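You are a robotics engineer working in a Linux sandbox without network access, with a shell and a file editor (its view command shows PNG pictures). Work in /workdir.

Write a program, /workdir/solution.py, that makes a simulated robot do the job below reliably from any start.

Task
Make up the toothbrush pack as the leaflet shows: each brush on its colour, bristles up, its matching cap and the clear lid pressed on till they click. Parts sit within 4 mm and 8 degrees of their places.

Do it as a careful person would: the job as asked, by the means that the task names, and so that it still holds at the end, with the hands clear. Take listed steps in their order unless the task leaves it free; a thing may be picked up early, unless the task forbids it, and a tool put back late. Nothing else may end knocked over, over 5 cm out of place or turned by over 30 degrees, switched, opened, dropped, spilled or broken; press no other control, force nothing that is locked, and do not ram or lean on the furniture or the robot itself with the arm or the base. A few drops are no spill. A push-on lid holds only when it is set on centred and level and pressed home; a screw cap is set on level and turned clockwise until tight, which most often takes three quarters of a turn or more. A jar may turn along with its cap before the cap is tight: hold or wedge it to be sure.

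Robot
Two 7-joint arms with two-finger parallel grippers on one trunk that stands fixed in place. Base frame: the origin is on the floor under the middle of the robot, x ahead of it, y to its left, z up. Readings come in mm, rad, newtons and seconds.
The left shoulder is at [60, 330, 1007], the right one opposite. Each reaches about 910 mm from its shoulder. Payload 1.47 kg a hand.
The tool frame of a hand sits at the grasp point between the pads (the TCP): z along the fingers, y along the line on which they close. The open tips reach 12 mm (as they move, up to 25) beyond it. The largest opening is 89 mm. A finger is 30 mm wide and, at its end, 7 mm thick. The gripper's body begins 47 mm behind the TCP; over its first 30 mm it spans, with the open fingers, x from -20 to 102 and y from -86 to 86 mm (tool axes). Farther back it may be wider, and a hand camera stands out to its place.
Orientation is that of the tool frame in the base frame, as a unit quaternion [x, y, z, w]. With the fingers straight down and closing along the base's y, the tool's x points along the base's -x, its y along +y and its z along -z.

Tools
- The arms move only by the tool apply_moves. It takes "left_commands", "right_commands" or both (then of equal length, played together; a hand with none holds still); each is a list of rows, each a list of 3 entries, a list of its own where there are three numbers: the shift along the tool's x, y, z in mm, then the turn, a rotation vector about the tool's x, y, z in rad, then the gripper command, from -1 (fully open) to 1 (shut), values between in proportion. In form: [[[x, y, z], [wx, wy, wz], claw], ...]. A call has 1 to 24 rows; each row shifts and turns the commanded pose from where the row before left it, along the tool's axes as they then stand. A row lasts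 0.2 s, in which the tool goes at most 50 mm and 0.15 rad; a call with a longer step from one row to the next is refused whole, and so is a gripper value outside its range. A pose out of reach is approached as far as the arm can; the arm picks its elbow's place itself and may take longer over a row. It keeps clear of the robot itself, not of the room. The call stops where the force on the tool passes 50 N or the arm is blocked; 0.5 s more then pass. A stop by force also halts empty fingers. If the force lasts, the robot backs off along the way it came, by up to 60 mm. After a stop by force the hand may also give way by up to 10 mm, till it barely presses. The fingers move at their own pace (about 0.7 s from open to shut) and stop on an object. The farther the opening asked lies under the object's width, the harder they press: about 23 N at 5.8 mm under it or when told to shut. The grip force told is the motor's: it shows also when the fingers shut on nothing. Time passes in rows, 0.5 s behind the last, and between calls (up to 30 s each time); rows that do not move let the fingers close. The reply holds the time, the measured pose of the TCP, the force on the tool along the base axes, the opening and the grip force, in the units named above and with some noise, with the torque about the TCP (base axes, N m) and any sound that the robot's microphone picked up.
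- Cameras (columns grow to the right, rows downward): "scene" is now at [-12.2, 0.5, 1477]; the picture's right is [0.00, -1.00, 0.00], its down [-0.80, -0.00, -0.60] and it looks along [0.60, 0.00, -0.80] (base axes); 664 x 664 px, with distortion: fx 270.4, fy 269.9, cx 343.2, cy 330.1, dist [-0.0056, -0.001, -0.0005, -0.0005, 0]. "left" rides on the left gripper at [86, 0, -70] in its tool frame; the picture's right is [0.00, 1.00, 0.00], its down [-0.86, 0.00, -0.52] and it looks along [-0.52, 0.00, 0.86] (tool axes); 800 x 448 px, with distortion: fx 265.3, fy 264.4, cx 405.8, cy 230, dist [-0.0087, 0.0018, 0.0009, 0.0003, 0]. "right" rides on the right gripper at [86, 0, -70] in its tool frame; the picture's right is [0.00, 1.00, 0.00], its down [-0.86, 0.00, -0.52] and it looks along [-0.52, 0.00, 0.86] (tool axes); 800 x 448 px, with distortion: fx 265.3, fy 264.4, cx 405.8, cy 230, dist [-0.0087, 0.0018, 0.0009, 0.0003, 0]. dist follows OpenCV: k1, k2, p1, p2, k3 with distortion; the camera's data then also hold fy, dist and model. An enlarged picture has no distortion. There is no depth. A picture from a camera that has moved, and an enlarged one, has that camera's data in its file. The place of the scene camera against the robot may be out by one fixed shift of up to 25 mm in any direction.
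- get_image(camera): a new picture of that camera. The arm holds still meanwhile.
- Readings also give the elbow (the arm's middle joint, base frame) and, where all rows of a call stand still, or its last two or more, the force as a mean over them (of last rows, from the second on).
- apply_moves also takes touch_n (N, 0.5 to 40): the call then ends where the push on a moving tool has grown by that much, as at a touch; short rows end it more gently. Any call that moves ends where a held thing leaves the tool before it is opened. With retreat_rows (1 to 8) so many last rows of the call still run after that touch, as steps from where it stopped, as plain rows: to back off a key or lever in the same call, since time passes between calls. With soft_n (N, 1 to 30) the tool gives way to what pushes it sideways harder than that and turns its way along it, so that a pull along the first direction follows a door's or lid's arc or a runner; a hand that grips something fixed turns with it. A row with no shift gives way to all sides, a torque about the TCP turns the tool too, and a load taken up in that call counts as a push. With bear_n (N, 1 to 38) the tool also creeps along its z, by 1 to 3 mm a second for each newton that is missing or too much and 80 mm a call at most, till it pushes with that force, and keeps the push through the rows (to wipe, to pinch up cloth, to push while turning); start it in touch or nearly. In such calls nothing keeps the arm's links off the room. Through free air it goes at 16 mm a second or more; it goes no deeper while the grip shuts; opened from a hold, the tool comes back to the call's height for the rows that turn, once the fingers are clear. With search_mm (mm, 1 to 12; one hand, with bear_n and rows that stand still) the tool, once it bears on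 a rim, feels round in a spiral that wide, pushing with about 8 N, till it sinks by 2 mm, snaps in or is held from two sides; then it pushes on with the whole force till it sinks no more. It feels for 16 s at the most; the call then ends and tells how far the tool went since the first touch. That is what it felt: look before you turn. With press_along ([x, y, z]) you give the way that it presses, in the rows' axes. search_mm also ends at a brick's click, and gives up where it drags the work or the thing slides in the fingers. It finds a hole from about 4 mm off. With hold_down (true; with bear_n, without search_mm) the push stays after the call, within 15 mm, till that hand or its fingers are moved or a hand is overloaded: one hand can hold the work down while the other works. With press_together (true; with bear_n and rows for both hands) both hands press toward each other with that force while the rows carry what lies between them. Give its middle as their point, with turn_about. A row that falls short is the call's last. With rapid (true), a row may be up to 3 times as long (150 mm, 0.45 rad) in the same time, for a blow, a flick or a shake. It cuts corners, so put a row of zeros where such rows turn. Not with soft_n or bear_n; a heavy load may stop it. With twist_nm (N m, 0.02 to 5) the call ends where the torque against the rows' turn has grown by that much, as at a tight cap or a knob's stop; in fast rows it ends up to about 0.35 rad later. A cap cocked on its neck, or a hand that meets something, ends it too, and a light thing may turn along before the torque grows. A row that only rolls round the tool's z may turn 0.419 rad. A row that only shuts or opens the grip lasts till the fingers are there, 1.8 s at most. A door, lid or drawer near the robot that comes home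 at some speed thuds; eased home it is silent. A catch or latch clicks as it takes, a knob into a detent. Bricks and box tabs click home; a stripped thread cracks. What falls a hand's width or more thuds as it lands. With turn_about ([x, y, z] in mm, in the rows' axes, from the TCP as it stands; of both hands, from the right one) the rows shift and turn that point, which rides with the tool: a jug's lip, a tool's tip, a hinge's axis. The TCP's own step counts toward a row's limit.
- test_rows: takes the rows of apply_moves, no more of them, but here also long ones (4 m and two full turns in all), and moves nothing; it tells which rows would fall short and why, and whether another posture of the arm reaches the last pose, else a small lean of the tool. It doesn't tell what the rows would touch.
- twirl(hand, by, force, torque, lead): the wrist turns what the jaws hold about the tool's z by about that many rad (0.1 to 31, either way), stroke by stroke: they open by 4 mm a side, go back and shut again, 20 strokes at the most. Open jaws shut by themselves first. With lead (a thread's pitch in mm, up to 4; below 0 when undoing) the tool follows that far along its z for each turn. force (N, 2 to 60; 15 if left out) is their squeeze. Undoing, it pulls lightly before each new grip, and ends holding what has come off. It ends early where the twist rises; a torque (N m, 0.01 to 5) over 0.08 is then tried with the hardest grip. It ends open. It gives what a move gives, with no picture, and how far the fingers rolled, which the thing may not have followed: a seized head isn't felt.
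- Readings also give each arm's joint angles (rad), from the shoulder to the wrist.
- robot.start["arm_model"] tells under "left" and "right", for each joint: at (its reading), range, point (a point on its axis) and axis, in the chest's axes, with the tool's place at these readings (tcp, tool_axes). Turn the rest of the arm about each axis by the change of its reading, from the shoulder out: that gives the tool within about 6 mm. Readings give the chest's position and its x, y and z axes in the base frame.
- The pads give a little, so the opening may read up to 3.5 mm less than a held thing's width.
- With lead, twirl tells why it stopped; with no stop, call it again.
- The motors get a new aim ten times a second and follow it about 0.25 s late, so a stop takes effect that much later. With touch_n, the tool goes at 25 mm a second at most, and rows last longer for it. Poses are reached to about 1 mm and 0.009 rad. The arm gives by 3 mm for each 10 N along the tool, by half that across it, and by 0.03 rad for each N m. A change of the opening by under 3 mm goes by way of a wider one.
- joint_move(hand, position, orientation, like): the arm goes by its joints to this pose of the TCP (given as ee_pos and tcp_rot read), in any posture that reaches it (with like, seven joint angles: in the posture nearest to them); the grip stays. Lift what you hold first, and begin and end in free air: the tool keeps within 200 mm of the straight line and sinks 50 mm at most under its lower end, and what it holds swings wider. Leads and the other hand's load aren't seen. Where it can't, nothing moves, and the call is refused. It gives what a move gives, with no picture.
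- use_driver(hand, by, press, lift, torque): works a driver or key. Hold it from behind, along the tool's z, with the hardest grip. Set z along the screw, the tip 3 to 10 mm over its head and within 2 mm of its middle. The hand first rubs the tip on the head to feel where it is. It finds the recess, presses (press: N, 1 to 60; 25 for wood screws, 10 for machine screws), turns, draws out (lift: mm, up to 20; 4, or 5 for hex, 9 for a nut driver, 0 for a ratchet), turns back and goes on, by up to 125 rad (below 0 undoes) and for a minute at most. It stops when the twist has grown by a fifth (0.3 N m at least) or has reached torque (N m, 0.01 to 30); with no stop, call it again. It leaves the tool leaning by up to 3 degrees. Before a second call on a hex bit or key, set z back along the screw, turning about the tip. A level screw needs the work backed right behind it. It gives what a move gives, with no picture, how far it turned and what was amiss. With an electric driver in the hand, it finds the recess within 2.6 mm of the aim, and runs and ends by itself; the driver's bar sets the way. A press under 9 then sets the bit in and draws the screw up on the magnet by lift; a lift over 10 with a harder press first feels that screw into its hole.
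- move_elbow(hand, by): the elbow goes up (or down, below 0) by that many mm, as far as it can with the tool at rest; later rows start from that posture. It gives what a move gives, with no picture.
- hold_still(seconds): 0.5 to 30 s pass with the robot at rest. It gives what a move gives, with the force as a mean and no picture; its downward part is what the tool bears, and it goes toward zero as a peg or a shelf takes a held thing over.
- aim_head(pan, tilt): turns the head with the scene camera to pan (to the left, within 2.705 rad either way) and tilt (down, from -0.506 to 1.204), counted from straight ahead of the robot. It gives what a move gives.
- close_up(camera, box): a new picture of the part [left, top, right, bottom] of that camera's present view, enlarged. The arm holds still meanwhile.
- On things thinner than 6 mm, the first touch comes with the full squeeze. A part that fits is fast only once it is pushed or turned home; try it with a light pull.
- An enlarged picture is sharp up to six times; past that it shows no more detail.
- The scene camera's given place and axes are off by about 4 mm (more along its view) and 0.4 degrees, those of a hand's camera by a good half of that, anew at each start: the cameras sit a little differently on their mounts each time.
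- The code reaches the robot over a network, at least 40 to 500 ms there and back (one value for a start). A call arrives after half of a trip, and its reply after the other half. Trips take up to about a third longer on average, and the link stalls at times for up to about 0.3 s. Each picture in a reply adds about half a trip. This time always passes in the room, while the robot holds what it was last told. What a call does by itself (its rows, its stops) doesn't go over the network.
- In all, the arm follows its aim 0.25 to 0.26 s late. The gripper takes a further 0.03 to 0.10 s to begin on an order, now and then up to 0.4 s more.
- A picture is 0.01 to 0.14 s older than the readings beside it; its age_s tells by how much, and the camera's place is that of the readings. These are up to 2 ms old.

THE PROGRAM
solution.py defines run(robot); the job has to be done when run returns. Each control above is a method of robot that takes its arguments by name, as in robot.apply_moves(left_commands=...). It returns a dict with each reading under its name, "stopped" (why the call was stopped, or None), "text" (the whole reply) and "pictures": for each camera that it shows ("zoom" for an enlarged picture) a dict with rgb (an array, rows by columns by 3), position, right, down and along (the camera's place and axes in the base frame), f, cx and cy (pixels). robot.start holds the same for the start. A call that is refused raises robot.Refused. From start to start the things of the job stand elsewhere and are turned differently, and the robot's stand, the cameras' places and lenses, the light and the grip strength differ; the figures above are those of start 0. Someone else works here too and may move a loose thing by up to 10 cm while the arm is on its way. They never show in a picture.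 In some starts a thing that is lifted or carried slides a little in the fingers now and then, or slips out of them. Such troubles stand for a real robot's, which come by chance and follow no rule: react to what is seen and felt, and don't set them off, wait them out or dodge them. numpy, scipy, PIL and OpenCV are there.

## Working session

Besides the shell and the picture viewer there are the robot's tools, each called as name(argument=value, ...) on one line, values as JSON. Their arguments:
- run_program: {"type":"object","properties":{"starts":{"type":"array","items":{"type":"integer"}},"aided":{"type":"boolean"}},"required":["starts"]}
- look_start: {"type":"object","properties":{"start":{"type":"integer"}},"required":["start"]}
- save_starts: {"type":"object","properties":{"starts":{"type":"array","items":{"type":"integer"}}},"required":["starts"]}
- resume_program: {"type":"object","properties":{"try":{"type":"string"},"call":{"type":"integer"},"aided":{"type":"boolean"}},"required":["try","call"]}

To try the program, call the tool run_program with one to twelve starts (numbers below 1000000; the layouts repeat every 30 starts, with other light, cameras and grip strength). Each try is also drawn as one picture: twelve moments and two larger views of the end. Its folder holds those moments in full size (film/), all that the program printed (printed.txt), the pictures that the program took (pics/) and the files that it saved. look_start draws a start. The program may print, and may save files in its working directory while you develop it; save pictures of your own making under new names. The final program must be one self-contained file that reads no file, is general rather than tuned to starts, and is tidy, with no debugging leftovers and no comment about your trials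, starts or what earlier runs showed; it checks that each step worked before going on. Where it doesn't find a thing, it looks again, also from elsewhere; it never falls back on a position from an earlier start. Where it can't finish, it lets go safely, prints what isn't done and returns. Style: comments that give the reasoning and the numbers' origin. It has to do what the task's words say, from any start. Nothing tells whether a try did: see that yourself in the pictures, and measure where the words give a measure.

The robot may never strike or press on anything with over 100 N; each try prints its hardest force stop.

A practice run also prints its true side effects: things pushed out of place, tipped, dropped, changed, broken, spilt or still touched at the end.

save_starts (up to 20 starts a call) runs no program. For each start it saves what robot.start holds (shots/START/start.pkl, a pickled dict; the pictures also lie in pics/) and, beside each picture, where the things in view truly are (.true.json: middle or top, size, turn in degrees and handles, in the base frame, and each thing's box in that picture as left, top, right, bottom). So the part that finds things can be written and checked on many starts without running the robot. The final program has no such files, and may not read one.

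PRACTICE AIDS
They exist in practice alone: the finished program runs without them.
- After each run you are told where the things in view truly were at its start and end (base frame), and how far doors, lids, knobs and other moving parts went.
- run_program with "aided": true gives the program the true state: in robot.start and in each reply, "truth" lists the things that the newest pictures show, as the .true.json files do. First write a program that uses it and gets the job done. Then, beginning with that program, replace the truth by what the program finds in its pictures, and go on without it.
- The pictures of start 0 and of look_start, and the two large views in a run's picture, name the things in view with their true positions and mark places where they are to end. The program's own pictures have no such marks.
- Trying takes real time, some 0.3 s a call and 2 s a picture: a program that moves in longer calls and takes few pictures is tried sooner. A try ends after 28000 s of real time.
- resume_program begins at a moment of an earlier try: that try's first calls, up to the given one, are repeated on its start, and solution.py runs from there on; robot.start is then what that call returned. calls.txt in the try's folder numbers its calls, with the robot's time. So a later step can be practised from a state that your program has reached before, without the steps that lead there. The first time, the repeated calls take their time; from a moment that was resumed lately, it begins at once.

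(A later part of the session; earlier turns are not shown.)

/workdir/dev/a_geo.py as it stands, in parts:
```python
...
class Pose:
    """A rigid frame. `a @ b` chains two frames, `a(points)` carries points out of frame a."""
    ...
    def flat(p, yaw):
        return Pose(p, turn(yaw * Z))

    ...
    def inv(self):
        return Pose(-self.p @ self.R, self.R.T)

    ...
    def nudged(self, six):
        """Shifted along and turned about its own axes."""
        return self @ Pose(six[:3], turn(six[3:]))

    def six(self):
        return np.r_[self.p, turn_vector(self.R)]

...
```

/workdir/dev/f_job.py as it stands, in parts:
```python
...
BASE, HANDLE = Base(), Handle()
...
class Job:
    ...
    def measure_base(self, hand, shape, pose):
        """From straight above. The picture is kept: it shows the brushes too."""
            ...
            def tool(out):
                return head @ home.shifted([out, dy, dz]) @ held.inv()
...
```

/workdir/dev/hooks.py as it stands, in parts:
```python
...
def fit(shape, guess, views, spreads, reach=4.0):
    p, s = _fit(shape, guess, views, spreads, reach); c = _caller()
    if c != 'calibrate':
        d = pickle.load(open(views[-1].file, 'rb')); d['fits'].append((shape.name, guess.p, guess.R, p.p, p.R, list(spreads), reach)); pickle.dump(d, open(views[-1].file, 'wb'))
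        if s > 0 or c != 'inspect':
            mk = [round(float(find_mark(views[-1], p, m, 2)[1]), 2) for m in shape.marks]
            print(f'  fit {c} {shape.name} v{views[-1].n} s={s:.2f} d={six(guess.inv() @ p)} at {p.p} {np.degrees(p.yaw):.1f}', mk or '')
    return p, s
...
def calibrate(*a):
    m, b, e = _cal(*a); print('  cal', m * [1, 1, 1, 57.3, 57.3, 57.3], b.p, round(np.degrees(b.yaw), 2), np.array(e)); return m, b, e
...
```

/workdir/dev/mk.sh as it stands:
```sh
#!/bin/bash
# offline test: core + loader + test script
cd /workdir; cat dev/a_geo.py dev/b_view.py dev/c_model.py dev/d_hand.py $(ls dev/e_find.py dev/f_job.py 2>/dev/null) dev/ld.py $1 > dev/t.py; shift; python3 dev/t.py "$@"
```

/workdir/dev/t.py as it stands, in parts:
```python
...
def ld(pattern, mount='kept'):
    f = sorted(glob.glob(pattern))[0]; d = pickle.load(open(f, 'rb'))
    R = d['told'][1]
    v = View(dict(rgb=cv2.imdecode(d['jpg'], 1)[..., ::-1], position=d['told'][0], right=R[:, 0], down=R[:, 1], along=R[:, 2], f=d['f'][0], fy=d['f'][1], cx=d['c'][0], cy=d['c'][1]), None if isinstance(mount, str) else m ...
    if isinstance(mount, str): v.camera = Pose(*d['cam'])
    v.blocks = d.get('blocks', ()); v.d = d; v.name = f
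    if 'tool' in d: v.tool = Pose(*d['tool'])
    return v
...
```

```bash
cd /workdir; sed -i 's/print(f'"'"'  ! c{_S\["calls"\]} {name} {why} {ex}'"'"'\[:330\])/print(f'"'"'  ! c{_S["calls"]} {name} {"" if why and "as much as was asked" in why else why} {ex}'"'"'[:330])/; s/if ex or (why and .touch. not in why)/if ex or (why and "as much as was asked" not in why)/' dev/hooks.py; grep -v "as much as was asked.*\[\]" runs/020_start10/printed.txt | grep -v "fit inspect" | sed 's/stopped in row.*tool got//' | cut -c1-150 | head -150
```

```text
== first_look [] c2 t=4.2
  spot base ['v1', 'v2'] [([712.0, 72.0], -136, 0.62)]
  fit measure_base base v3 s=0.92 d=[ 1.44  2.27 -1.03  0.03 -0.01  1.19] at [712.4   69.65 742.97] -135.3 
== slide_base [] c10 t=20.2
  touch slide_base c13 short=9.6 err=[-0.53  0.67 -9.63  0.11  0.04  0.03] gap=24.2 F=[-0.2, 0.6, 0.9]
  fit measure_base base v4 s=1.00 d=[-0.33  4.97 -0.95  0.01  0.06 -0.26] at [646.83  83.03 743.05] -90.3 
== feel_floor [] c22 t=54.8
  touch feel_floor c24 short=12.7 err=[  0.53  -0.02 -12.75  -0.08  -0.24   0.23] gap=0.2 F=[0.3, -0.8, 0.2]
== calibrate_camera [] c24 t=61.7
  cal [ 1.55  0.49  2.51  0.12  0.1  -0.06] [642.66  82.93 743.89] -89.71 [0.07 0.22 0.09 0.2 ]
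  fit measure_base base v9 s=0.93 d=[-0.22  0.32 -0.14  0.02  0.04 -0.05] at [642.98  83.14 743.66] -89.8 
== calibrate_camera [] c37 t=91.0
  cal [ 3.58  0.98 -0.12  0.33  0.09  0.01] [642.91  82.49 743.77] -90.16 [0.09 0.07 0.11 0.08]
  fit measure_base base v14 s=0.99 d=[ 0.07 -0.03 -0.33  0.    0.01 -0.06] at [642.88  82.42 743.47] -90.2 
== lay_brush ['blue'] c50 t=122.1
  spot blue brush ['v1'] [([714.0, 369.0], -90, 0.95), ([715.0, 394.0], 89, 0.41)]
  fit measure_brush blue brush v15 s=0.73 d=[ 5.34 -5.32 -1.4   0.    0.49 -1.52] at [708.68 363.66 758.4 ] -91.5 [0.96, 0.86]
  move measure_brush c53 err=[-1.09 -1.5  -2.22  0.33  0.01  0.23]
  fit measure_brush blue brush v16 s=0.71 d=[-0.09  0.01  0.17  0.02 -0.32 -0.01] at [708.69 363.75 758.57] -91.5 [0.95, 0.86]
  touch pick c56 short=0.6 err=[ 0.89  0.62 -0.5   0.25  0.1  -0.3 ] gap=29.7 F=[-0.1, 0.7, -0.4]
  fit lay_brush base v17 s=0.94 d=[-0.19  0.12  0.21  0.05  0.02 -0.03] at [643.    82.61 743.68] -90.3 
  fit lay_brush blue brush v17 s=0.64 d=[-1.77  0.99 -2.53  0.    0.53 -0.17] at [597.6   85.8  771.88] -90.8 [0.92, 0.0]
  move lay_brush c61 err=[ 0.17  0.6   0.39 -0.16 -0.13  0.23]
  touch lay_brush c62 short=0.6 err=[-0.82 -1.1  -0.73 -0.16 -0.13  0.23] gap=12.0 F=[1.3, 0.2, 0.5]
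  fit measure_base base v18 s=0.97 d=[ 0.49  0.9  -0.14 -0.01 -0.01 -0.35] at [643.89  82.11 743.66] -90.6 
== lay_brush ['pink'] c66 t=151.3
  spot pink brush ['v1'] [([612.0, 369.0], -90, 0.87), ([616.0, 398.0], 88, 0.46)]
  fit measure_brush pink brush v19 s=0.95 d=[ 2.8  -3.31 -1.43  0.02  0.49 -1.42] at [608.69 366.2  758.37] -91.4 [0.97, 0.89]
  fit measure_brush pink brush v20 s=0.84 d=[-0.02  0.05  0.63  0.03 -0.18  0.01] at [608.74 366.22 759.  ] -91.4 [0.95, 0.84]
  touch pick c72 short=-1.0 err=[-1.77  0.69  0.73  0.24  0.1  -0.02] gap=29.4 F=[-0.6, -0.3, 0.6]
  fit lay_brush base v21 s=0.95 d=[-0.13  0.55  0.07  0.03  0.01 -0.01] at [644.45  82.24 743.73] -90.6 
  fit lay_brush pink brush v21 s=0.58 d=[-0.78  0.8  -1.48 -0.    0.87 -0.21] at [629.33  82.4  773.32] -90.6 [0.83, 0.0]
  move lay_brush c77 err=[-0.81 -0.25  0.19  0.05  0.29 -0.2 ]
  touch lay_brush c78 short=3.3 err=[ 0.52 -0.66 -3.28  0.05  0.29 -0.2 ] gap=12.0 F=[0.3, -0.3, 0.3]
  move measure_base c81 err=[-1.44 -1.56  1.52  0.19  0.09  0.39]
  fit measure_base base v22 s=0.92 d=[ 0.39  1.43 -0.17  0.01 -0.02 -0.14] at [645.88  81.83 743.63] -90.7 
== lay_brush ['green'] c82 t=180.4
  spot green brush ['v1'] [([764.0, 365.0], -90, 0.97), ([762.0, 399.0], -94, 0.39)]
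  fit measure_brush green brush v23 s=0.71 d=[ 2.43 -5.32 -1.34  0.01  0.34 -1.46] at [758.68 362.57 758.46] -91.5 [0.97, 0.87]
  fit measure_brush green brush v24 s=0.70 d=[-0.02  0.04  0.09  0.01 -0.16  0.02] at [758.71 362.59 758.55] -91.4 [0.96, 0.84]
  touch pick c88 short=-1.3 err=[-0.35  0.94  1.27  0.07 -0.05  0.03] gap=29.7 F=[0.1, 0.0, 0.2]
  fit lay_brush base v25 s=0.88 d=[-0.07  0.04  0.18 -0.   -0.    0.01] at [645.92  81.9  743.81] -90.7 
  fit lay_brush green brush v25 s=0.74 d=[-1.52  0.86 -5.34  0.    1.32 -0.07] at [662.79  84.03 770.32] -91.2 [0.91, 0.0]
  move lay_brush c93 err=[ 0.25 -0.36  0.21  0.22 -0.28 -0.15]
  touch lay_brush c94 short=0.5 err=[ 0.15  0.65 -0.51  0.06 -0.28 -0.16] gap=11.9 F=[0.0, -0.1, 0.1]
  fit measure_base base v26 s=0.92 d=[ 0.06 -0.18 -0.28 -0.   -0.02 -0.04] at [645.74  81.84 743.52] -90.8 
== lay_brush ['orange'] c98 t=210.3
  spot orange brush ['v1'] [([664.0, 369.0], -91, 0.96), ([666.0, 397.0], 90, 0.39)]
  move measure_brush c99 err=[-2.02  0.11  1.58 -0.09  0.26  0.14]
  fit measure_brush orange brush v27 s=0.97 d=[ 4.23 -5.08 -1.2  -0.    0.4  -0.73] at [658.77 364.85 758.6 ] -91.5 [0.96, 0.85]
  fit measure_brush orange brush v28 s=0.90 d=[-0.02  0.01  0.03 -0.   -0.2   0.04] at [658.78 364.88 758.63] -91.4 [0.95, 0.86]
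  touch pick c104 short=0.4 err=[ 0.    0.7  -0.42  0.24 -0.06 -0.12] gap=29.6 F=[0.4, -0.6, 0.0]
  fit lay_brush base v29 s=0.77 d=[-0.18  0.53  0.21 -0.03 -0.03 -0.03] at [646.28  82.01 743.73] -90.8 
  fit lay_brush orange brush v29 s=0.71 d=[-1.29  1.07 -2.37 -0.    1.08 -0.15] at [693.74  84.27 773.79] -91.1 [0.93, 0.0]
  move lay_brush c109 err=[-0.33 -0.07  0.01 -0.04 -0.13  0.09]
  touch lay_brush c110 short=2.3 err=[ 0.66  0.52 -2.29  0.13  0.35  0.1 ] gap=11.9 F=[0.6, -0.1, 0.0]
  fit measure_base base v30 s=0.90 d=[ 0.18 -0.19 -0.05 -0.01 -0.   -0.12] at [646.09  81.84 743.75] -90.9 
== fit_cap ['blue'] c114 t=241.8
  spot blue cap ['v2'] [([656.0, -117.0], 88, 0.98)]
  fit measure_cap blue cap v31 s=0.88 d=[-0.26  2.99  1.78 -0.01 -0.02  1.98] at [ 658.84 -116.66  755.58] -89.6 
  fit measure_cap blue cap v32 s=0.95 d=[ 0.52 -0.02 -1.55  0.04 -0.01 -0.08] at [ 658.82 -117.19  754.03] -89.6 
  touch pick c126 short=-0.8 err=[-1.07 -1.29  0.55 -0.3  -0.02  0.16] gap=35.5 F=[-0.9, -0.1, 0.4]
  fit fit_cap base v33 s=0.76 d=[-0.08  2.19  0.04  0.03 -0.    0.48] at [648.28  81.88 743.79] -90.4 
  fit fit_cap blue brush v33 s=0.53 d=[-0.24  0.43  0.    0.    0.    0.12] at [602.22  83.98 758.09] -90.3 [0.0, 0.88]
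  fit fit_cap blue cap v34 s=0.67 d=[-0.58  0.65 -0.09 -0.   -3.83 -0.13] at [597.97 -37.22 764.75] -91.2 
  move fit_cap c132 err=[-0.05  1.5  -0.06  0.06 -0.1  -0.24]
  touch fit_cap c133 short=0.7 err=[-0.87 -1.26 -0.12  0.07  0.3   0.41] gap=16.7 F=[0.4, -0.4, 0.6]
  ! c134 apply_moves  ['heard: snap']
  touch fit_cap c134 short=3.4 err=[-3.2   1.59 -1.62  0.06 -0.26 -0.24] gap=16.5 F=[1.2, 2.3, 0.7]
  move fit_cap c137 err=[ 2.69 -2.14  6.06  0.45 -0.08  0.26]
  move park c138 err=[-0.3  -2.3  -1.8   0.16  0.32 -0.24]
  fit measure_base base v35 s=0.87 d=[-0.55  2.02 -0.11  0.   -0.01  0.2 ] at [650.3   82.42 743.69] -90.2 
== fit_cap ['pink'] c142 t=303.0
  spot pink cap ['v2'] [([757.0, -116.0], 91, 0.98), ([640.0, 16.0], 14, 0.54)]
  fit measure_cap pink cap v36 s=0.90 d=[-0.13  1.83  3.95 -0.05 -0.01 -0.63] at [ 758.5  -115.98  757.75] -89.7 
  fit measure_cap pink cap v37 s=0.94 d=[ 1.49  0.23 -3.54 -0.04  0.01 -0.55] at [ 758.74 -117.47  754.21] -90.3 
  touch pick c154 short=-0.8 err=[-0.97  0.66  0.62  0.12 -0.26  0.26] gap=35.4 F=[0.8, -0.4, 0.6]
  fit fit_cap base v38 s=0.74 d=[-0.55  1.06  0.07  0.01 -0.01  0.45] at [651.36  82.97 743.76] -89.8 
  fit fit_cap pink brush v38 s=0.52 d=[ 0.31  0.23  0.   -0.    0.    0.2 ] at [636.09  84.1  758.06] -89.6 [0.0, 0.87]
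  fit fit_cap pink cap v39 s=0.70 d=[-1.56  0.56  2.05 -0.01  4.93 -0.09] at [634.92 -37.2  767.6 ] -90.6 
  move fit_cap c160 err=[ 0.52  0.33  0.06  0.38 -0.17 -0.13]
  touch fit_cap c161 short=-0.1 err=[ 0.12 -0.7  -0.43 -0.11  0.32 -0.1 ] gap=16.8 F=[-0.3, 0.0, 0.0]
  ! c162 apply_moves  ['heard: snap']
  touch fit_cap c162 short=4.7 err=[-4.43  0.88 -1.68 -0.03 -0.1  -0.09] gap=16.8 F=[0.7, 0.5, -0.7]
  move fit_cap c165 err=[ 2.6  -1.53  8.4   0.16 -0.16 -0.02]
  fit measure_base base v40 s=0.84 d=[ 0.04  0.83 -0.24 -0.   -0.01 -0.18] at [652.19  82.92 743.56] -90.0 
== lay_brush ['blue'] c170 t=365.3
  fit measure_brush blue brush v41 s=0.55 d=[ 0.4   0.2  -4.55  0.01  4.31 -0.27] at [606.44  82.73 753.7 ] -92.6 [0.92, 0.06]
  fit measure_brush blue brush v42 s=0.62 d=[-0.28  0.04  2.86  0.01 -2.67  0.08] at [606.48  82.55 756.57] -92.5 [0.9, -0.01]
  touch pick c176 short=2.6 err=[-0.4   1.19 -2.72 -0.03 -0.05 -0.09] gap=19.8 F=[0.2, 0.7, -0.3]
  fit lay_brush base v43 s=0.71 d=[ 0.19  0.78  0.09  0.05 -0.01 -0.08] at [652.97  82.74 743.65] -90.1 
  fit lay_brush blue brush v43 s=0.70 d=[-1.21  0.76 -1.33 -0.01  0.48  0.12] at [606.13  85.37 772.81] -89.9 [0.94, 0.0]
  move lay_brush c181 err=[-0.91  0.41 -0.98 -0.07  0.24 -0.07]
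  touch lay_brush c182 short=2.4 err=[-0.07 -1.   -2.44 -0.07  0.24 -0.07] gap=11.9 F=[-0.4, 0.2, -0.1]
  fit measure_base base v44 s=0.84 d=[ 0.1   1.06 -0.08 -0.02 -0.02 -0.34] at [654.03  82.64 743.72] -90.4 
== fit_cap ['green'] c186 t=392.1
  spot green cap ['v2'] [([605.0, -118.0], 91, 0.98), ([658.0, -1.0], 6, 0.51)]
  fit measure_cap green cap v45 s=0.92 d=[-0.8   3.24  1.28 -0.01 -0.02 -0.29] at [ 608.61 -116.69  755.08] -89.6 
  fit measure_cap green cap v46 s=0.96 d=[ 0.54  0.03 -1.08  0.04  0.02 -0.05] at [ 608.65 -117.23  754.  ] -89.7 
  move pick c197 err=[ 0.74 -1.41 -3.1  -0.05 -0.42  0.23]
  touch pick c198 short=-2.1 err=[-0.72  0.69  2.01  0.16  0.07 -0.24] gap=35.5 F=[-0.1, 0.3, -0.1]
  fit fit_cap base v47 s=0.68 d=[-0.29  1.02  0.08 -0.01 -0.01  0.41] at [655.05  82.92 743.8 ] -90.0 
  fit fit_cap green brush v47 s=0.50 d=[ 1.42  0.31  0.   -0.   -0.    0.19] at [670.86  83.   758.11] -89.8 [0.0, 0.87]
  fit fit_cap green cap v48 s=0.65 d=[-0.48  0.86  0.68 -0.01  3.31 -0.21] at [668.98 -37.71 765.51] -90.9 
  move fit_cap c204 err=[-0.16  1.03  0.58  0.02 -0.32 -0.38]
  touch fit_cap c205 short=1.1 err=[-0.84  1.26 -1.09  0.15 -0.   -0.04] gap=16.7 F=[-2.3, -0.4, -0.4]
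  ! c206 apply_moves  ['heard: snap']
  touch fit_cap c206 short=5.0 err=[-4.85  0.15 -1.39 -0.03  0.16  0.11] gap=16.6 F=[0.8, -0.4, -0.1]
  move fit_cap c209 err=[ 2.76 -1.51  6.58  0.07 -0.07 -0.09]
  move park c210 err=[-1.4  -1.3   1.9  -0.08 -0.08 -0.  ]
  fit measure_base base v49 s=0.80 d=[ 0.51  1.82  0.04 -0.01 -0.    0.27] at [656.87  82.41 743.84] -89.7 
== lay_brush ['pink'] c214 t=454.4
  fit measure_brush pink brush v50 s=0.66 d=[ 0.56 -0.06 -6.34  0.01  5.69 -0.01] at [642.08  81.87 752.21] -94.3 [0.86, 0.21]
  fit measure_brush pink brush v51 s=0.62 d=[-0.63  0.06  4.37  0.01 -4.65  0.07] at [642.16  81.62 756.62] -94.2 [0.82, 0.05]
  touch pick c220 short=3.8 err=[-0.09 -1.91 -4.    0.2  -0.22  0.16] gap=20.2 F=[-0.7, -0.2, 0.4]
  fit lay_brush base v52 s=0.76 d=[ 0.28  1.7   0.11  0.04  0.01 -0.18] at [658.57  82.14 743.95] -89.9 
  fit lay_brush pink brush v52 s=0.66 d=[ 2.38  1.01 -1.98 -0.01  1.62 -0.08] at [642.41  80.92 771.04] -90.1 [0.8, 0.0]
  move lay_brush c225 err=[ 0.27 -0.18  0.78  0.22  0.03  0.12]
  touch lay_brush c226 short=11.9 err=[  2.99   0.12 -11.52   0.14  -0.05   0.11] gap=12.0 F=[0.3, -0.8, 0.6]
Trouble: the pink brush did not go into its clips
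== put_back [] c226 t=475.1
  touch put_back c228 short=5.2 err=[-0.32 -0.34 -5.26  0.14 -0.    0.42] gap=12.0 F=[-0.2, -0.2, 0.6]
  fit measure_base base v53 s=0.73 d=[ 0.01  0.09 -0.26 -0.   -0.01 -0.01] at [658.66  82.13 743.54] -89.9 
== lay_brush ['pink'] c234 t=491.8
  fit measure_brush pink brush v54 s=0.57 d=[ 0.48  0.16 -6.65  0.    5.36 -0.  ] at [644.19  82.34 751.69] -94.7 [0.84, 0.15]
  fit measure_brush pink brush v55 s=0.61 d=[-0.69  0.08  5.19  0.01 -4.77  0.07] at [644.29  81.99 756.92] -94.6 [0.81, 0.04]
  touch pick c240 short=5.0 err=[ 1.87 -0.35 -4.95 -0.02  0.19  0.31] gap=20.0 F=[0.3, -0.5, 0.0]
  fit lay_brush base v56 s=0.78 d=[-0.13  0.71  0.26  0.03  0.   -0.28] at [659.37  82.26 743.8 ] -90.2 
  fit lay_brush pink brush v56 s=0.47 d=[ 2.71  0.72 -1.24 -0.01  3.45 -0.18] at [643.15  81.59 772.8 ] -89.8 [0.77, 0.0]
  move lay_brush c245 err=[ 1.17 -1.02 -2.06  0.1  -0.3   0.06]
  touch lay_brush c246 short=15.1 err=[  4.95  -1.12 -14.18   0.11  -0.47  -0.02] gap=11.8 F=[-1.2, -0.2, 0.4]
Trouble: the pink brush did not go into its clips
== put_back [] c246 t=512.4
  touch put_back c248 short=7.8 err=[ 2.14 -0.82 -7.72 -0.14  0.49 -0.01] gap=11.8 F=[1.3, -1.0, 0.5]
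  move park c251 err=[ 0.37 -0.33 -2.9   0.31 -0.34 -0.01]
  fit measure_base base v57 s=0.74 d=[ 0.95  0.94 -0.24  0.   -0.02 -0.29] at [660.31  81.3  743.56] -90.5 
== slide_base [] c254 t=528.8
  move slide_base c255 err=[ 1.84  1.97  0.06  0.08  0.24 -0.01]
  touch slide_base c256 short=9.0 err=[-0.49 -0.81 -9.14  0.08  0.24 -0.01] gap=10.7 F=[-0.6, -0.7, 0.6]
  fit measure_base base v58 s=0.74 d=[ 0.18  1.06 -0.19  0.01  0.01 -0.15] at [641.1   82.18 743.61] -90.5 
== lay_brush ['pink'] c263 t=546.9
  fit measure_brush pink brush v59 s=0.57 d=[ 0.29 -0.27 -5.66  0.    4.91  0.05] at [626.08  81.54 752.67] -94.2 [0.87, 0.18]
  fit measure_brush pink brush v60 s=0.56 d=[-0.61  0.05  4.18  0.01 -4.74  0.05] at [626.15  81.3  756.89] -94.1 [0.81, 0.04]
  touch pick c269 short=0.8 err=[-0.94 -0.71 -0.91 -0.2  -0.29 -0.25] gap=20.0 F=[0.6, -0.6, 0.6]
  fit lay_brush base v61 s=0.68 d=[ 0.39  1.01 -0.02  0.02  0.02 -0.01] at [642.11  81.78 743.59] -90.5 
  fit lay_brush pink brush v61 s=0.48 d=[-0.12  0.77 -6.96 -0.   12.35 -0.17] at [626.62  83.83 767.19] -90.6 [0.85, 0.28]
  move lay_brush c274 err=[-0.12 -0.2  -0.17 -0.16 -0.23  0.06]
  touch lay_brush c275 short=2.7 err=[ 1.14 -0.2  -2.45 -0.08  0.2   0.08] gap=12.2 F=[-0.4, 0.9, 0.4]
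  fit measure_base base v62 s=0.76 d=[ 0.16  0.81 -0.26 -0.01 -0.01 -0.13] at [642.92  81.62 743.54] -90.6 
== lay_brush ['blue'] c279 t=574.0
```

View /workdir/runs/020_start10/film.png

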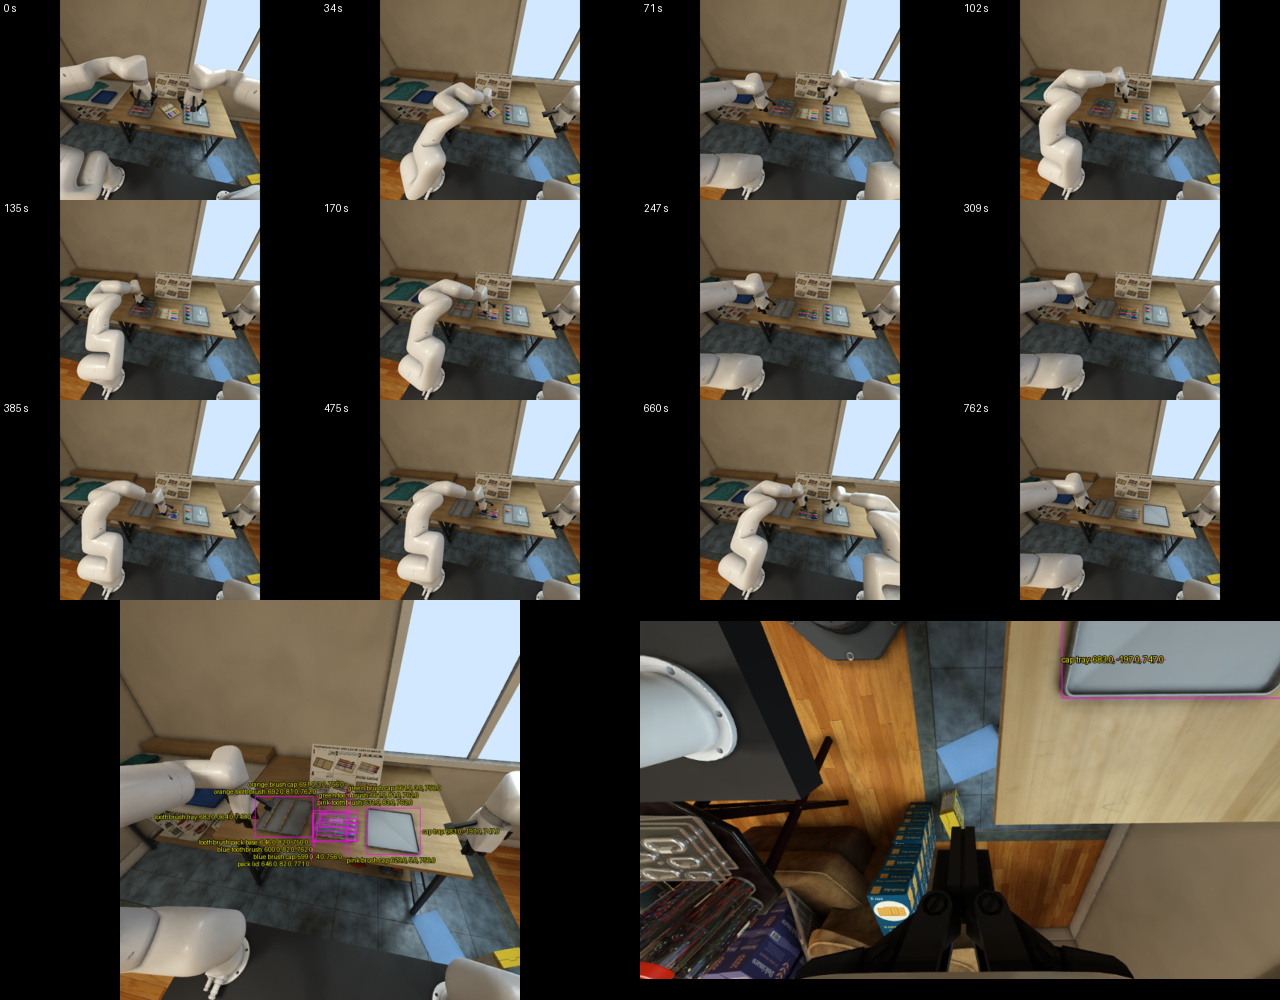

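```bash
cd /workdir && grep -E "view|err" runs/007_start2/printed.txt | cut -c1-130 | head -16; grep -E "cal |measure_cap|measure_brush|lay_brush .* v|touch (lay|fit_cap)|fit_cap .* cap|move fit_cap" runs/020_start11/printed.txt | cut -c1-140 | head -50
cat > dev/m10.py <<'EOF'
for run in ('020_start10', '020_start11'):
  for side in 'rl':
    fs = sorted(glob.glob(f'runs/{run}/*_{side}_calibrate*.pkl')); vs = [ld(f, None) for f in fs]
    d = ld(sorted(glob.glob(f'runs/{run}/*measure_base.pkl'))[3]).d['fits'][0]; g = Pose(d[3], d[4]); g = Pose.flat([*g.p[:2], 743.9], g.yaw)
    m, b, e = calibrate(BASE, g, vs); print(run, side, m * [1,1,1,57.3,57.3,57.3], b.p, np.degrees(b.yaw), np.array(e))
    for v in vs:
        v.camera = v.told.nudged(m); p, s = fit(BASE, b, [v], [3, 3, 3, .02, .02, .05], 3)
        q = (b @ Pose([67, 0, 0])).inv() @ p @ Pose([67, 0, 0])
        print('    ', six(q), round(s, 2), 'cam-tool', six(v.tool.inv() @ v.told), 'tool', v.tool.p)
EOF
dev/mk.sh dev/m10.py
```

```text
right view [ 649.51 -171.31  952.73] 549.4275127633833 1.3448744861265236
  err [ 0.12 -0.11 -0.03  0.08 -0.02  0.01] [-0.1  -0.21  0.    0.08 -0.02  0.01] [ 0.06  0.45  0.13  1.52  0.26  1.14 -1.5 ]
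right view [ 649.51 -163.97  822.29] 523.1830555650249 1.396238542717323
  err [ 0.27 -0.41 -0.97  0.08 -0.02  0.01] [ 0.21 -0.31 -1.1   0.08 -0.02  0.01] [ 0.07  0.61  0.15  1.66  0.28  0.84 -1.57]
right view [666.31 -99.44 891.09] 568.650452519161 2.392942251444552
  err [ 0.39  0.3  -0.55 -0.03 -0.1   0.23] [ 0.39  0.3  -0.55 -0.03 -0.1   0.23] [ 0.22  0.63  0.23  1.41 -0.24  1.05 -2.25]
right view [ 604.32 -105.45  884.58] 502.3718106103708 -0.123420930432967
  err [-0.09  0.23 -0.03  0.14  0.07 -0.01] [-0.09  0.23 -0.03  0.14  0.07 -0.01] [ 0.55  0.41 -0.18  1.78  0.08  0.86  0.07]
left view [649.51 -14.51 952.73] 598.7525384826935 -1.082352513435094
  err [ 1.35  1.01 -1.01 -0.    0.06  0.  ] [ 1.22  1.11 -0.95 -0.    0.06  0.  ] [ 0.29  0.68  0.24  1.2   0.13  1.15 -1.15]
left view [649.51 -21.84 822.29] 578.1763975907196 -1.12500582218025
  err [-0.74 -0.79 -1.81 -0.    0.06  0.  ] [-0.77 -0.69 -1.71 -0.    0.06  0.  ] [ 0.29  0.82  0.24  1.35  0.13  0.86 -1.2 ]
left view [666.31 -86.38 891.09] 658.1028688700853 -2.153362259064308
left view [604.32 -80.37 884.58] 594.5754274688195 0.38385016908943
  err [-0.64  0.3   0.72  0.33  0.13  0.05] [-0.64  0.3   0.72  0.33  0.13  0.05] [ 0.76  0.75 -0.15  1.24  0.07  1.07  0.35]
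  cal [ 0.54 -1.36 -0.07 -0.1   0.04 -0.13] [639.62 -10.67 743.84] -90.2 [0.1  0.1  0.09 0.06]
  cal [ 0.07 -0.12 -0.9   0.08  0.03  0.07] [639.97 -10.68 743.76] -90.28 [0.07 0.1  0.06 0.09]
  fit measure_brush blue brush v15 s=0.79 d=[ 1.96 -0.68 -1.44  0.01  0.48 -0.48] at [690.62 287.25 758.36] -103.7 [0.94, 0.88]
  fit measure_brush blue brush v16 s=0.70 d=[ 0.03  0.05  0.46  0.02 -0.05 -0.  ] at [690.66 287.2  758.82] -103.7 [0.94, 0.85]
  fit lay_brush base v17 s=0.93 d=[ 0.74 -0.03  0.1   0.05  0.04 -0.05] at [639.95 -11.31 743.6 ] -90.3 
  fit lay_brush blue brush v17 s=0.75 d=[-1.25  0.66 -1.12 -0.    6.11  0.1 ] at [593.64  -7.62 771.69] -90.2 [0.78, 0.0]
  touch lay_brush c65 short=10.2 err=[  2.09   0.2  -10.03   0.03   0.17   0.07] gap=12.0 F=[-0.8, -0.1, 0.7]
  fit measure_brush blue brush v19 s=0.80 d=[ 2.44  0.56 -1.44  0.    0.69 -0.33] at [691.71 286.5  758.36] -103.5 [0.95, 0.89]
  fit measure_brush blue brush v20 s=0.74 d=[-0.09  0.11  0.38  0.02 -0.2   0.05] at [691.84 286.56 758.74] -103.5 [0.94, 0.86]
  fit lay_brush base v21 s=0.90 d=[ 0.36  0.43  0.01  0.06  0.04 -0.06] at [640.47 -11.36 743.83] -90.4 
  fit lay_brush blue brush v21 s=0.71 d=[-1.04  0.89 -2.21 -0.    2.98  0.13] at [594.59  -9.21 771.66] -90.2 [0.91, 0.0]
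  touch lay_brush c85 short=4.9 err=[-0.42  0.26 -4.97  0.12 -0.14 -0.08] gap=11.8 F=[-0.1, -0.1, -0.1]
  fit measure_brush pink brush v23 s=0.99 d=[ 0.98 -0.67 -1.46  0.    0.66 -0.54] at [593.16 310.88 758.34] -103.7 [0.95, 0.87]
  fit measure_brush pink brush v24 s=0.79 d=[ 0.03  0.05  0.99 -0.   -0.24  0.02] at [593.2  310.83 759.32] -103.6 [0.93, 0.83]
  fit lay_brush base v25 s=0.93 d=[ 0.25  0.28  0.29  0.02  0.05 -0.02] at [641.11 -11.3  743.84] -90.6 
  fit lay_brush pink brush v25 s=0.59 d=[ 1.08  0.87 -4.99 -0.    6.32  0.08] at [625.57 -10.88 769.5 ] -90.5 [0.75, 0.0]
  touch lay_brush c101 short=7.3 err=[ 0.6   0.62 -7.31 -0.1   0.25  0.03] gap=12.2 F=[0.1, -1.1, 0.9]
  fit measure_brush green brush v27 s=0.88 d=[ 1.46 -0.43 -1.47  0.02  0.69 -0.38] at [739.19 275.47 758.33] -103.7 [0.97, 0.87]
  fit measure_brush green brush v28 s=0.75 d=[-0.13  0.06  0.6   0.03 -0.27  0.03] at [739.28 275.57 758.93] -103.6 [0.96, 0.83]
  fit lay_brush base v29 s=0.89 d=[ 0.43  0.24  0.12 -0.01  0.05 -0.02] at [641.23 -10.1  743.86] -90.8 
  fit lay_brush green brush v29 s=0.69 d=[-0.68  0.74 -1.37 -0.    6.81  0.06] at [655.49  -6.57 774.27] -90.7 [0.74, 0.0]
  touch lay_brush c117 short=10.9 err=[  2.85  -0.74 -10.54  -0.09   0.11   0.13] gap=12.2 F=[-0.2, 0.8, 0.6]
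  fit measure_brush green brush v31 s=0.87 d=[ 0.8   1.46 -1.63  0.01  0.54 -0.17] at [741.18 275.67 758.17] -103.5 [0.97, 0.87]
  fit measure_brush green brush v32 s=0.79 d=[-0.06  0.01  0.57  0.03  0.01 -0.01] at [741.21 275.72 758.74] -103.5 [0.97, 0.84]
  fit lay_brush base v33 s=0.88 d=[ 0.56  0.04  0.56 -0.02  0.02 -0.03] at [642.3  -10.21 744.04] -91.1 
  fit lay_brush green brush v33 s=0.73 d=[-0.63  0.79 -1.   -0.    5.8   0.19] at [658.42  -7.8  773.08] -91.3 [0.79, 0.0]
  touch lay_brush c137 short=9.8 err=[ 2.83 -0.3  -9.38 -0.25 -0.16 -0.34] gap=12.2 F=[0.5, -0.2, 0.5]
  fit measure_brush green brush v35 s=0.88 d=[ 0.7   1.92 -1.4   0.01  0.59 -0.4 ] at [741.66 275.66 758.4 ] -103.7 [0.97, 0.86]
  fit measure_brush green brush v36 s=0.80 d=[-0.15  0.04  0.28  0.02 -0.34  0.  ] at [741.72 275.8  758.68] -103.7 [0.97, 0.82]
  fit lay_brush base v37 s=0.89 d=[ 0.31  0.18  0.03 -0.01  0.06 -0.02] at [642.52 -10.19 743.79] -91.2 
  fit lay_brush green brush v37 s=0.72 d=[-0.78  0.75 -1.41  0.    6.45  0.09] at [658.32  -6.52 773.26] -91.4 [0.79, 0.0]
  touch lay_brush c157 short=9.8 err=[ 2.15  0.17 -9.6   0.22 -0.14 -0.09] gap=11.8 F=[-0.1, -0.3, 0.5]
  move measure_brush c166 err=[-3.35 -0.34  0.47  0.29 -0.08  0.22]
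  fit measure_brush green brush v39 s=0.89 d=[ 1.3   2.06 -1.33  0.01  0.52 -0.29] at [741.66 275.05 758.47] -103.6 [0.97, 0.84]
  move measure_brush c168 err=[ 1.63 -0.75 -2.28 -0.06 -0.06  0.01]
  fit measure_brush green brush v40 s=0.80 d=[-0.02  0.03  0.6   0.01 -0.25  0.03] at [741.69 275.06 759.07] -103.6 [0.96, 0.82]
  fit lay_brush base v41 s=0.88 d=[ 0.11  0.3   0.38 -0.02  0.03 -0.  ] at [643.17 -10.26 743.9 ] -91.3 
  fit lay_brush green brush v41 s=0.62 d=[-1.24  0.84 -2.1  -0.01  3.97  0.16] at [658.26  -8.74 770.82] -91.0 [0.88, 0.0]
  touch lay_brush c177 short=6.3 err=[ 1.68 -1.06 -6.12  0.04 -0.08 -0.09] gap=12.1 F=[0.1, -0.3, 1.0]
  fit measure_brush orange brush v43 s=0.96 d=[ 1.47 -1.05 -1.31 -0.01  0.78 -0.34] at [641.87 299.04 758.49] -103.7 [0.96, 0.88]
  fit measure_brush orange brush v44 s=0.83 d=[-0.2   0.03  0.82  0.01 -0.48 -0.01] at [641.94 299.22 759.31] -103.7 [0.95, 0.82]
  fit lay_brush base v45 s=0.75 d=[ 0.33  0.21  0.32 -0.04  0.01  0.01] at [643.21 -10.17 744.02] -91.6 
  fit lay_brush orange brush v45 s=0.71 d=[-0.32  0.82 -1.47 -0.    3.83 -0.08] at [689.8   -8.32 772.86] -91.9 [0.88, 0.0]
  touch lay_brush c193 short=7.2 err=[ 1.19  0.54 -7.06 -0.04  0.21  0.24] gap=12.0 F=[-0.4, -0.2, -0.4]
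  fit measure_cap blue cap v47 s=0.78 d=[-2.15  2.05  2.78 -0.   -0.01  3.14] at [ 658.37 -215.79  756.58] -90.0 
  fit measure_cap blue cap v48 s=0.87 d=[ 1.08 -0.07 -2.98  0.03 -0.01  0.18] at [ 658.31 -216.88  753.6 ] -89.8 
  fit fit_cap blue cap v50 s=0.67 d=[-1.11  0.79  0.29 -0.   -4.   -0.19] at [ 594.36 -128.18  765.44] -91.9 
  move fit_cap c215 err=[-0.19  0.11  0.93  0.11 -0.26 -0.32]
  touch fit_cap c216 short=0.2 err=[-0.09  0.11 -0.48  0.06  0.06  0.17] gap=16.2 F=[-0.9, 0.2, -0.1]
  touch fit_cap c217 short=5.1 err=[-4.92  0.06 -1.29  0.06 -0.1   0.17] gap=16.2 F=[0.3, 0.6, -0.4]
020_start10 r [ 1.55  0.55  2.43  0.13  0.1  -0.07] [642.65  82.92 743.98] -89.70827010485213 [0.07 0.21 0.08 0.2 ]
     [-0.13 -0.04 -0.03  0.15 -0.47  0.03] 1.0 cam-tool [ 85.84   0.19 -70.33 -24.51 -24.34  87.69] tool [645.9 -62.5 953.5]
     [ 0.18  0.21 -0.01  0.15 -0.01 -0.03] 0.98 cam-tool [ 85.34   0.05 -70.48 -24.57 -24.48  87.6 ] tool [662.2  10.3 890.6]
     [ 0.29 -0.06 -0.12  0.09  0.29 -0.04] 1.0 cam-tool [ 85.58   0.2  -70.65 -24.22 -24.18  87.63] tool [601.4   2.7 884. ]
     [-0.29 -0.14  0.11  0.08 -0.32  0.02] 1.0 cam-tool [ 85.98   0.05 -70.6  -24.46 -24.27  87.58] tool [646.7 -55.9 838.9]
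020_start10 l [ 3.58  1.03 -0.21  0.33  0.09  0.01] [642.91  82.49 743.86] -90.16182317649641 [0.1  0.07 0.12 0.08]
     [-0.12 -0.08  0.05  0.1   0.12 -0.02] 1.0 cam-tool [ 86.01  -0.01 -69.29 -24.37 -24.47  87.67] tool [642.9  94.9 953.6]
     [ 0.18  0.06 -0.29  0.23  1.33  0.04] 1.0 cam-tool [ 85.84  -0.48 -69.3  -24.44 -24.53  87.56] tool [660.6  21.6 889.3]
     [ 0.08  0.08 -0.14  0.16  0.45  0.04] 1.0 cam-tool [ 85.92   0.57 -69.25 -24.27 -24.4   87.62] tool [597.9  28.2 884.9]
     [-0.07 -0.04  0.02  0.06  0.12 -0.01] 1.0 cam-tool [ 85.85   0.11 -69.13 -24.27 -24.5   87.68] tool [643.2  87.6 837.7]
020_start11 r [ 0.54 -1.32 -0.16 -0.1   0.03 -0.12] [639.62 -10.68 743.94] -90.20673500754502 [0.09 0.09 0.09 0.06]
     [-0.16 -0.03  0.05  0.13 -0.45  0.02] 1.0 cam-tool [ 85.91   0.12 -70.07 -24.4  -24.34  87.6 ] tool [ 637.8 -156.   952. ]
     [ 0.13  0.23 -0.43  0.27  0.   -0.01] 1.0 cam-tool [ 85.45   0.02 -70.16 -24.49 -24.33  87.7 ] tool [654.8 -85.6 891.4]
     [ 0.17  0.01 -0.2  -0.13  0.21 -0.04] 1.0 cam-tool [ 85.81  -0.16 -70.41 -24.23 -24.39  87.54] tool [593.2 -91.8 884.1]
     [-0.04 -0.11  0.2   0.03 -0.19  0.02] 1.0 cam-tool [ 85.83  -0.21 -70.49 -24.36 -24.31  87.51] tool [ 638.3 -150.   838.5]
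020_start11 l [ 0.07 -0.07 -0.98  0.09  0.03  0.07] [639.96 -10.67 743.86] -90.27563030436951 [0.06 0.11 0.07 0.1 ]
     [-0.   -0.07 -0.1   0.1   0.19  0.02] 1.0 cam-tool [ 85.7   -0.26 -69.49 -24.42 -24.53  87.6 ] tool [639.2   1.8 953.8]
     [ 0.09 -0.07 -0.1   0.12  1.34  0.17] 1.0 cam-tool [ 85.28   0.08 -69.52 -24.51 -24.39  87.64] tool [652.7 -71.7 889.4]
     [0.13 0.03 0.04 0.08 0.52 0.06] 1.0 cam-tool [ 86.08   0.22 -69.6  -24.29 -24.49  87.65] tool [594.7 -63.6 885.3]
     [-0.14  0.08 -0.04  0.03  0.25  0.  ] 1.0 cam-tool [ 85.52  -0.34 -69.48 -24.46 -24.57  87.58] tool [639.1  -7.6 838.2]
```

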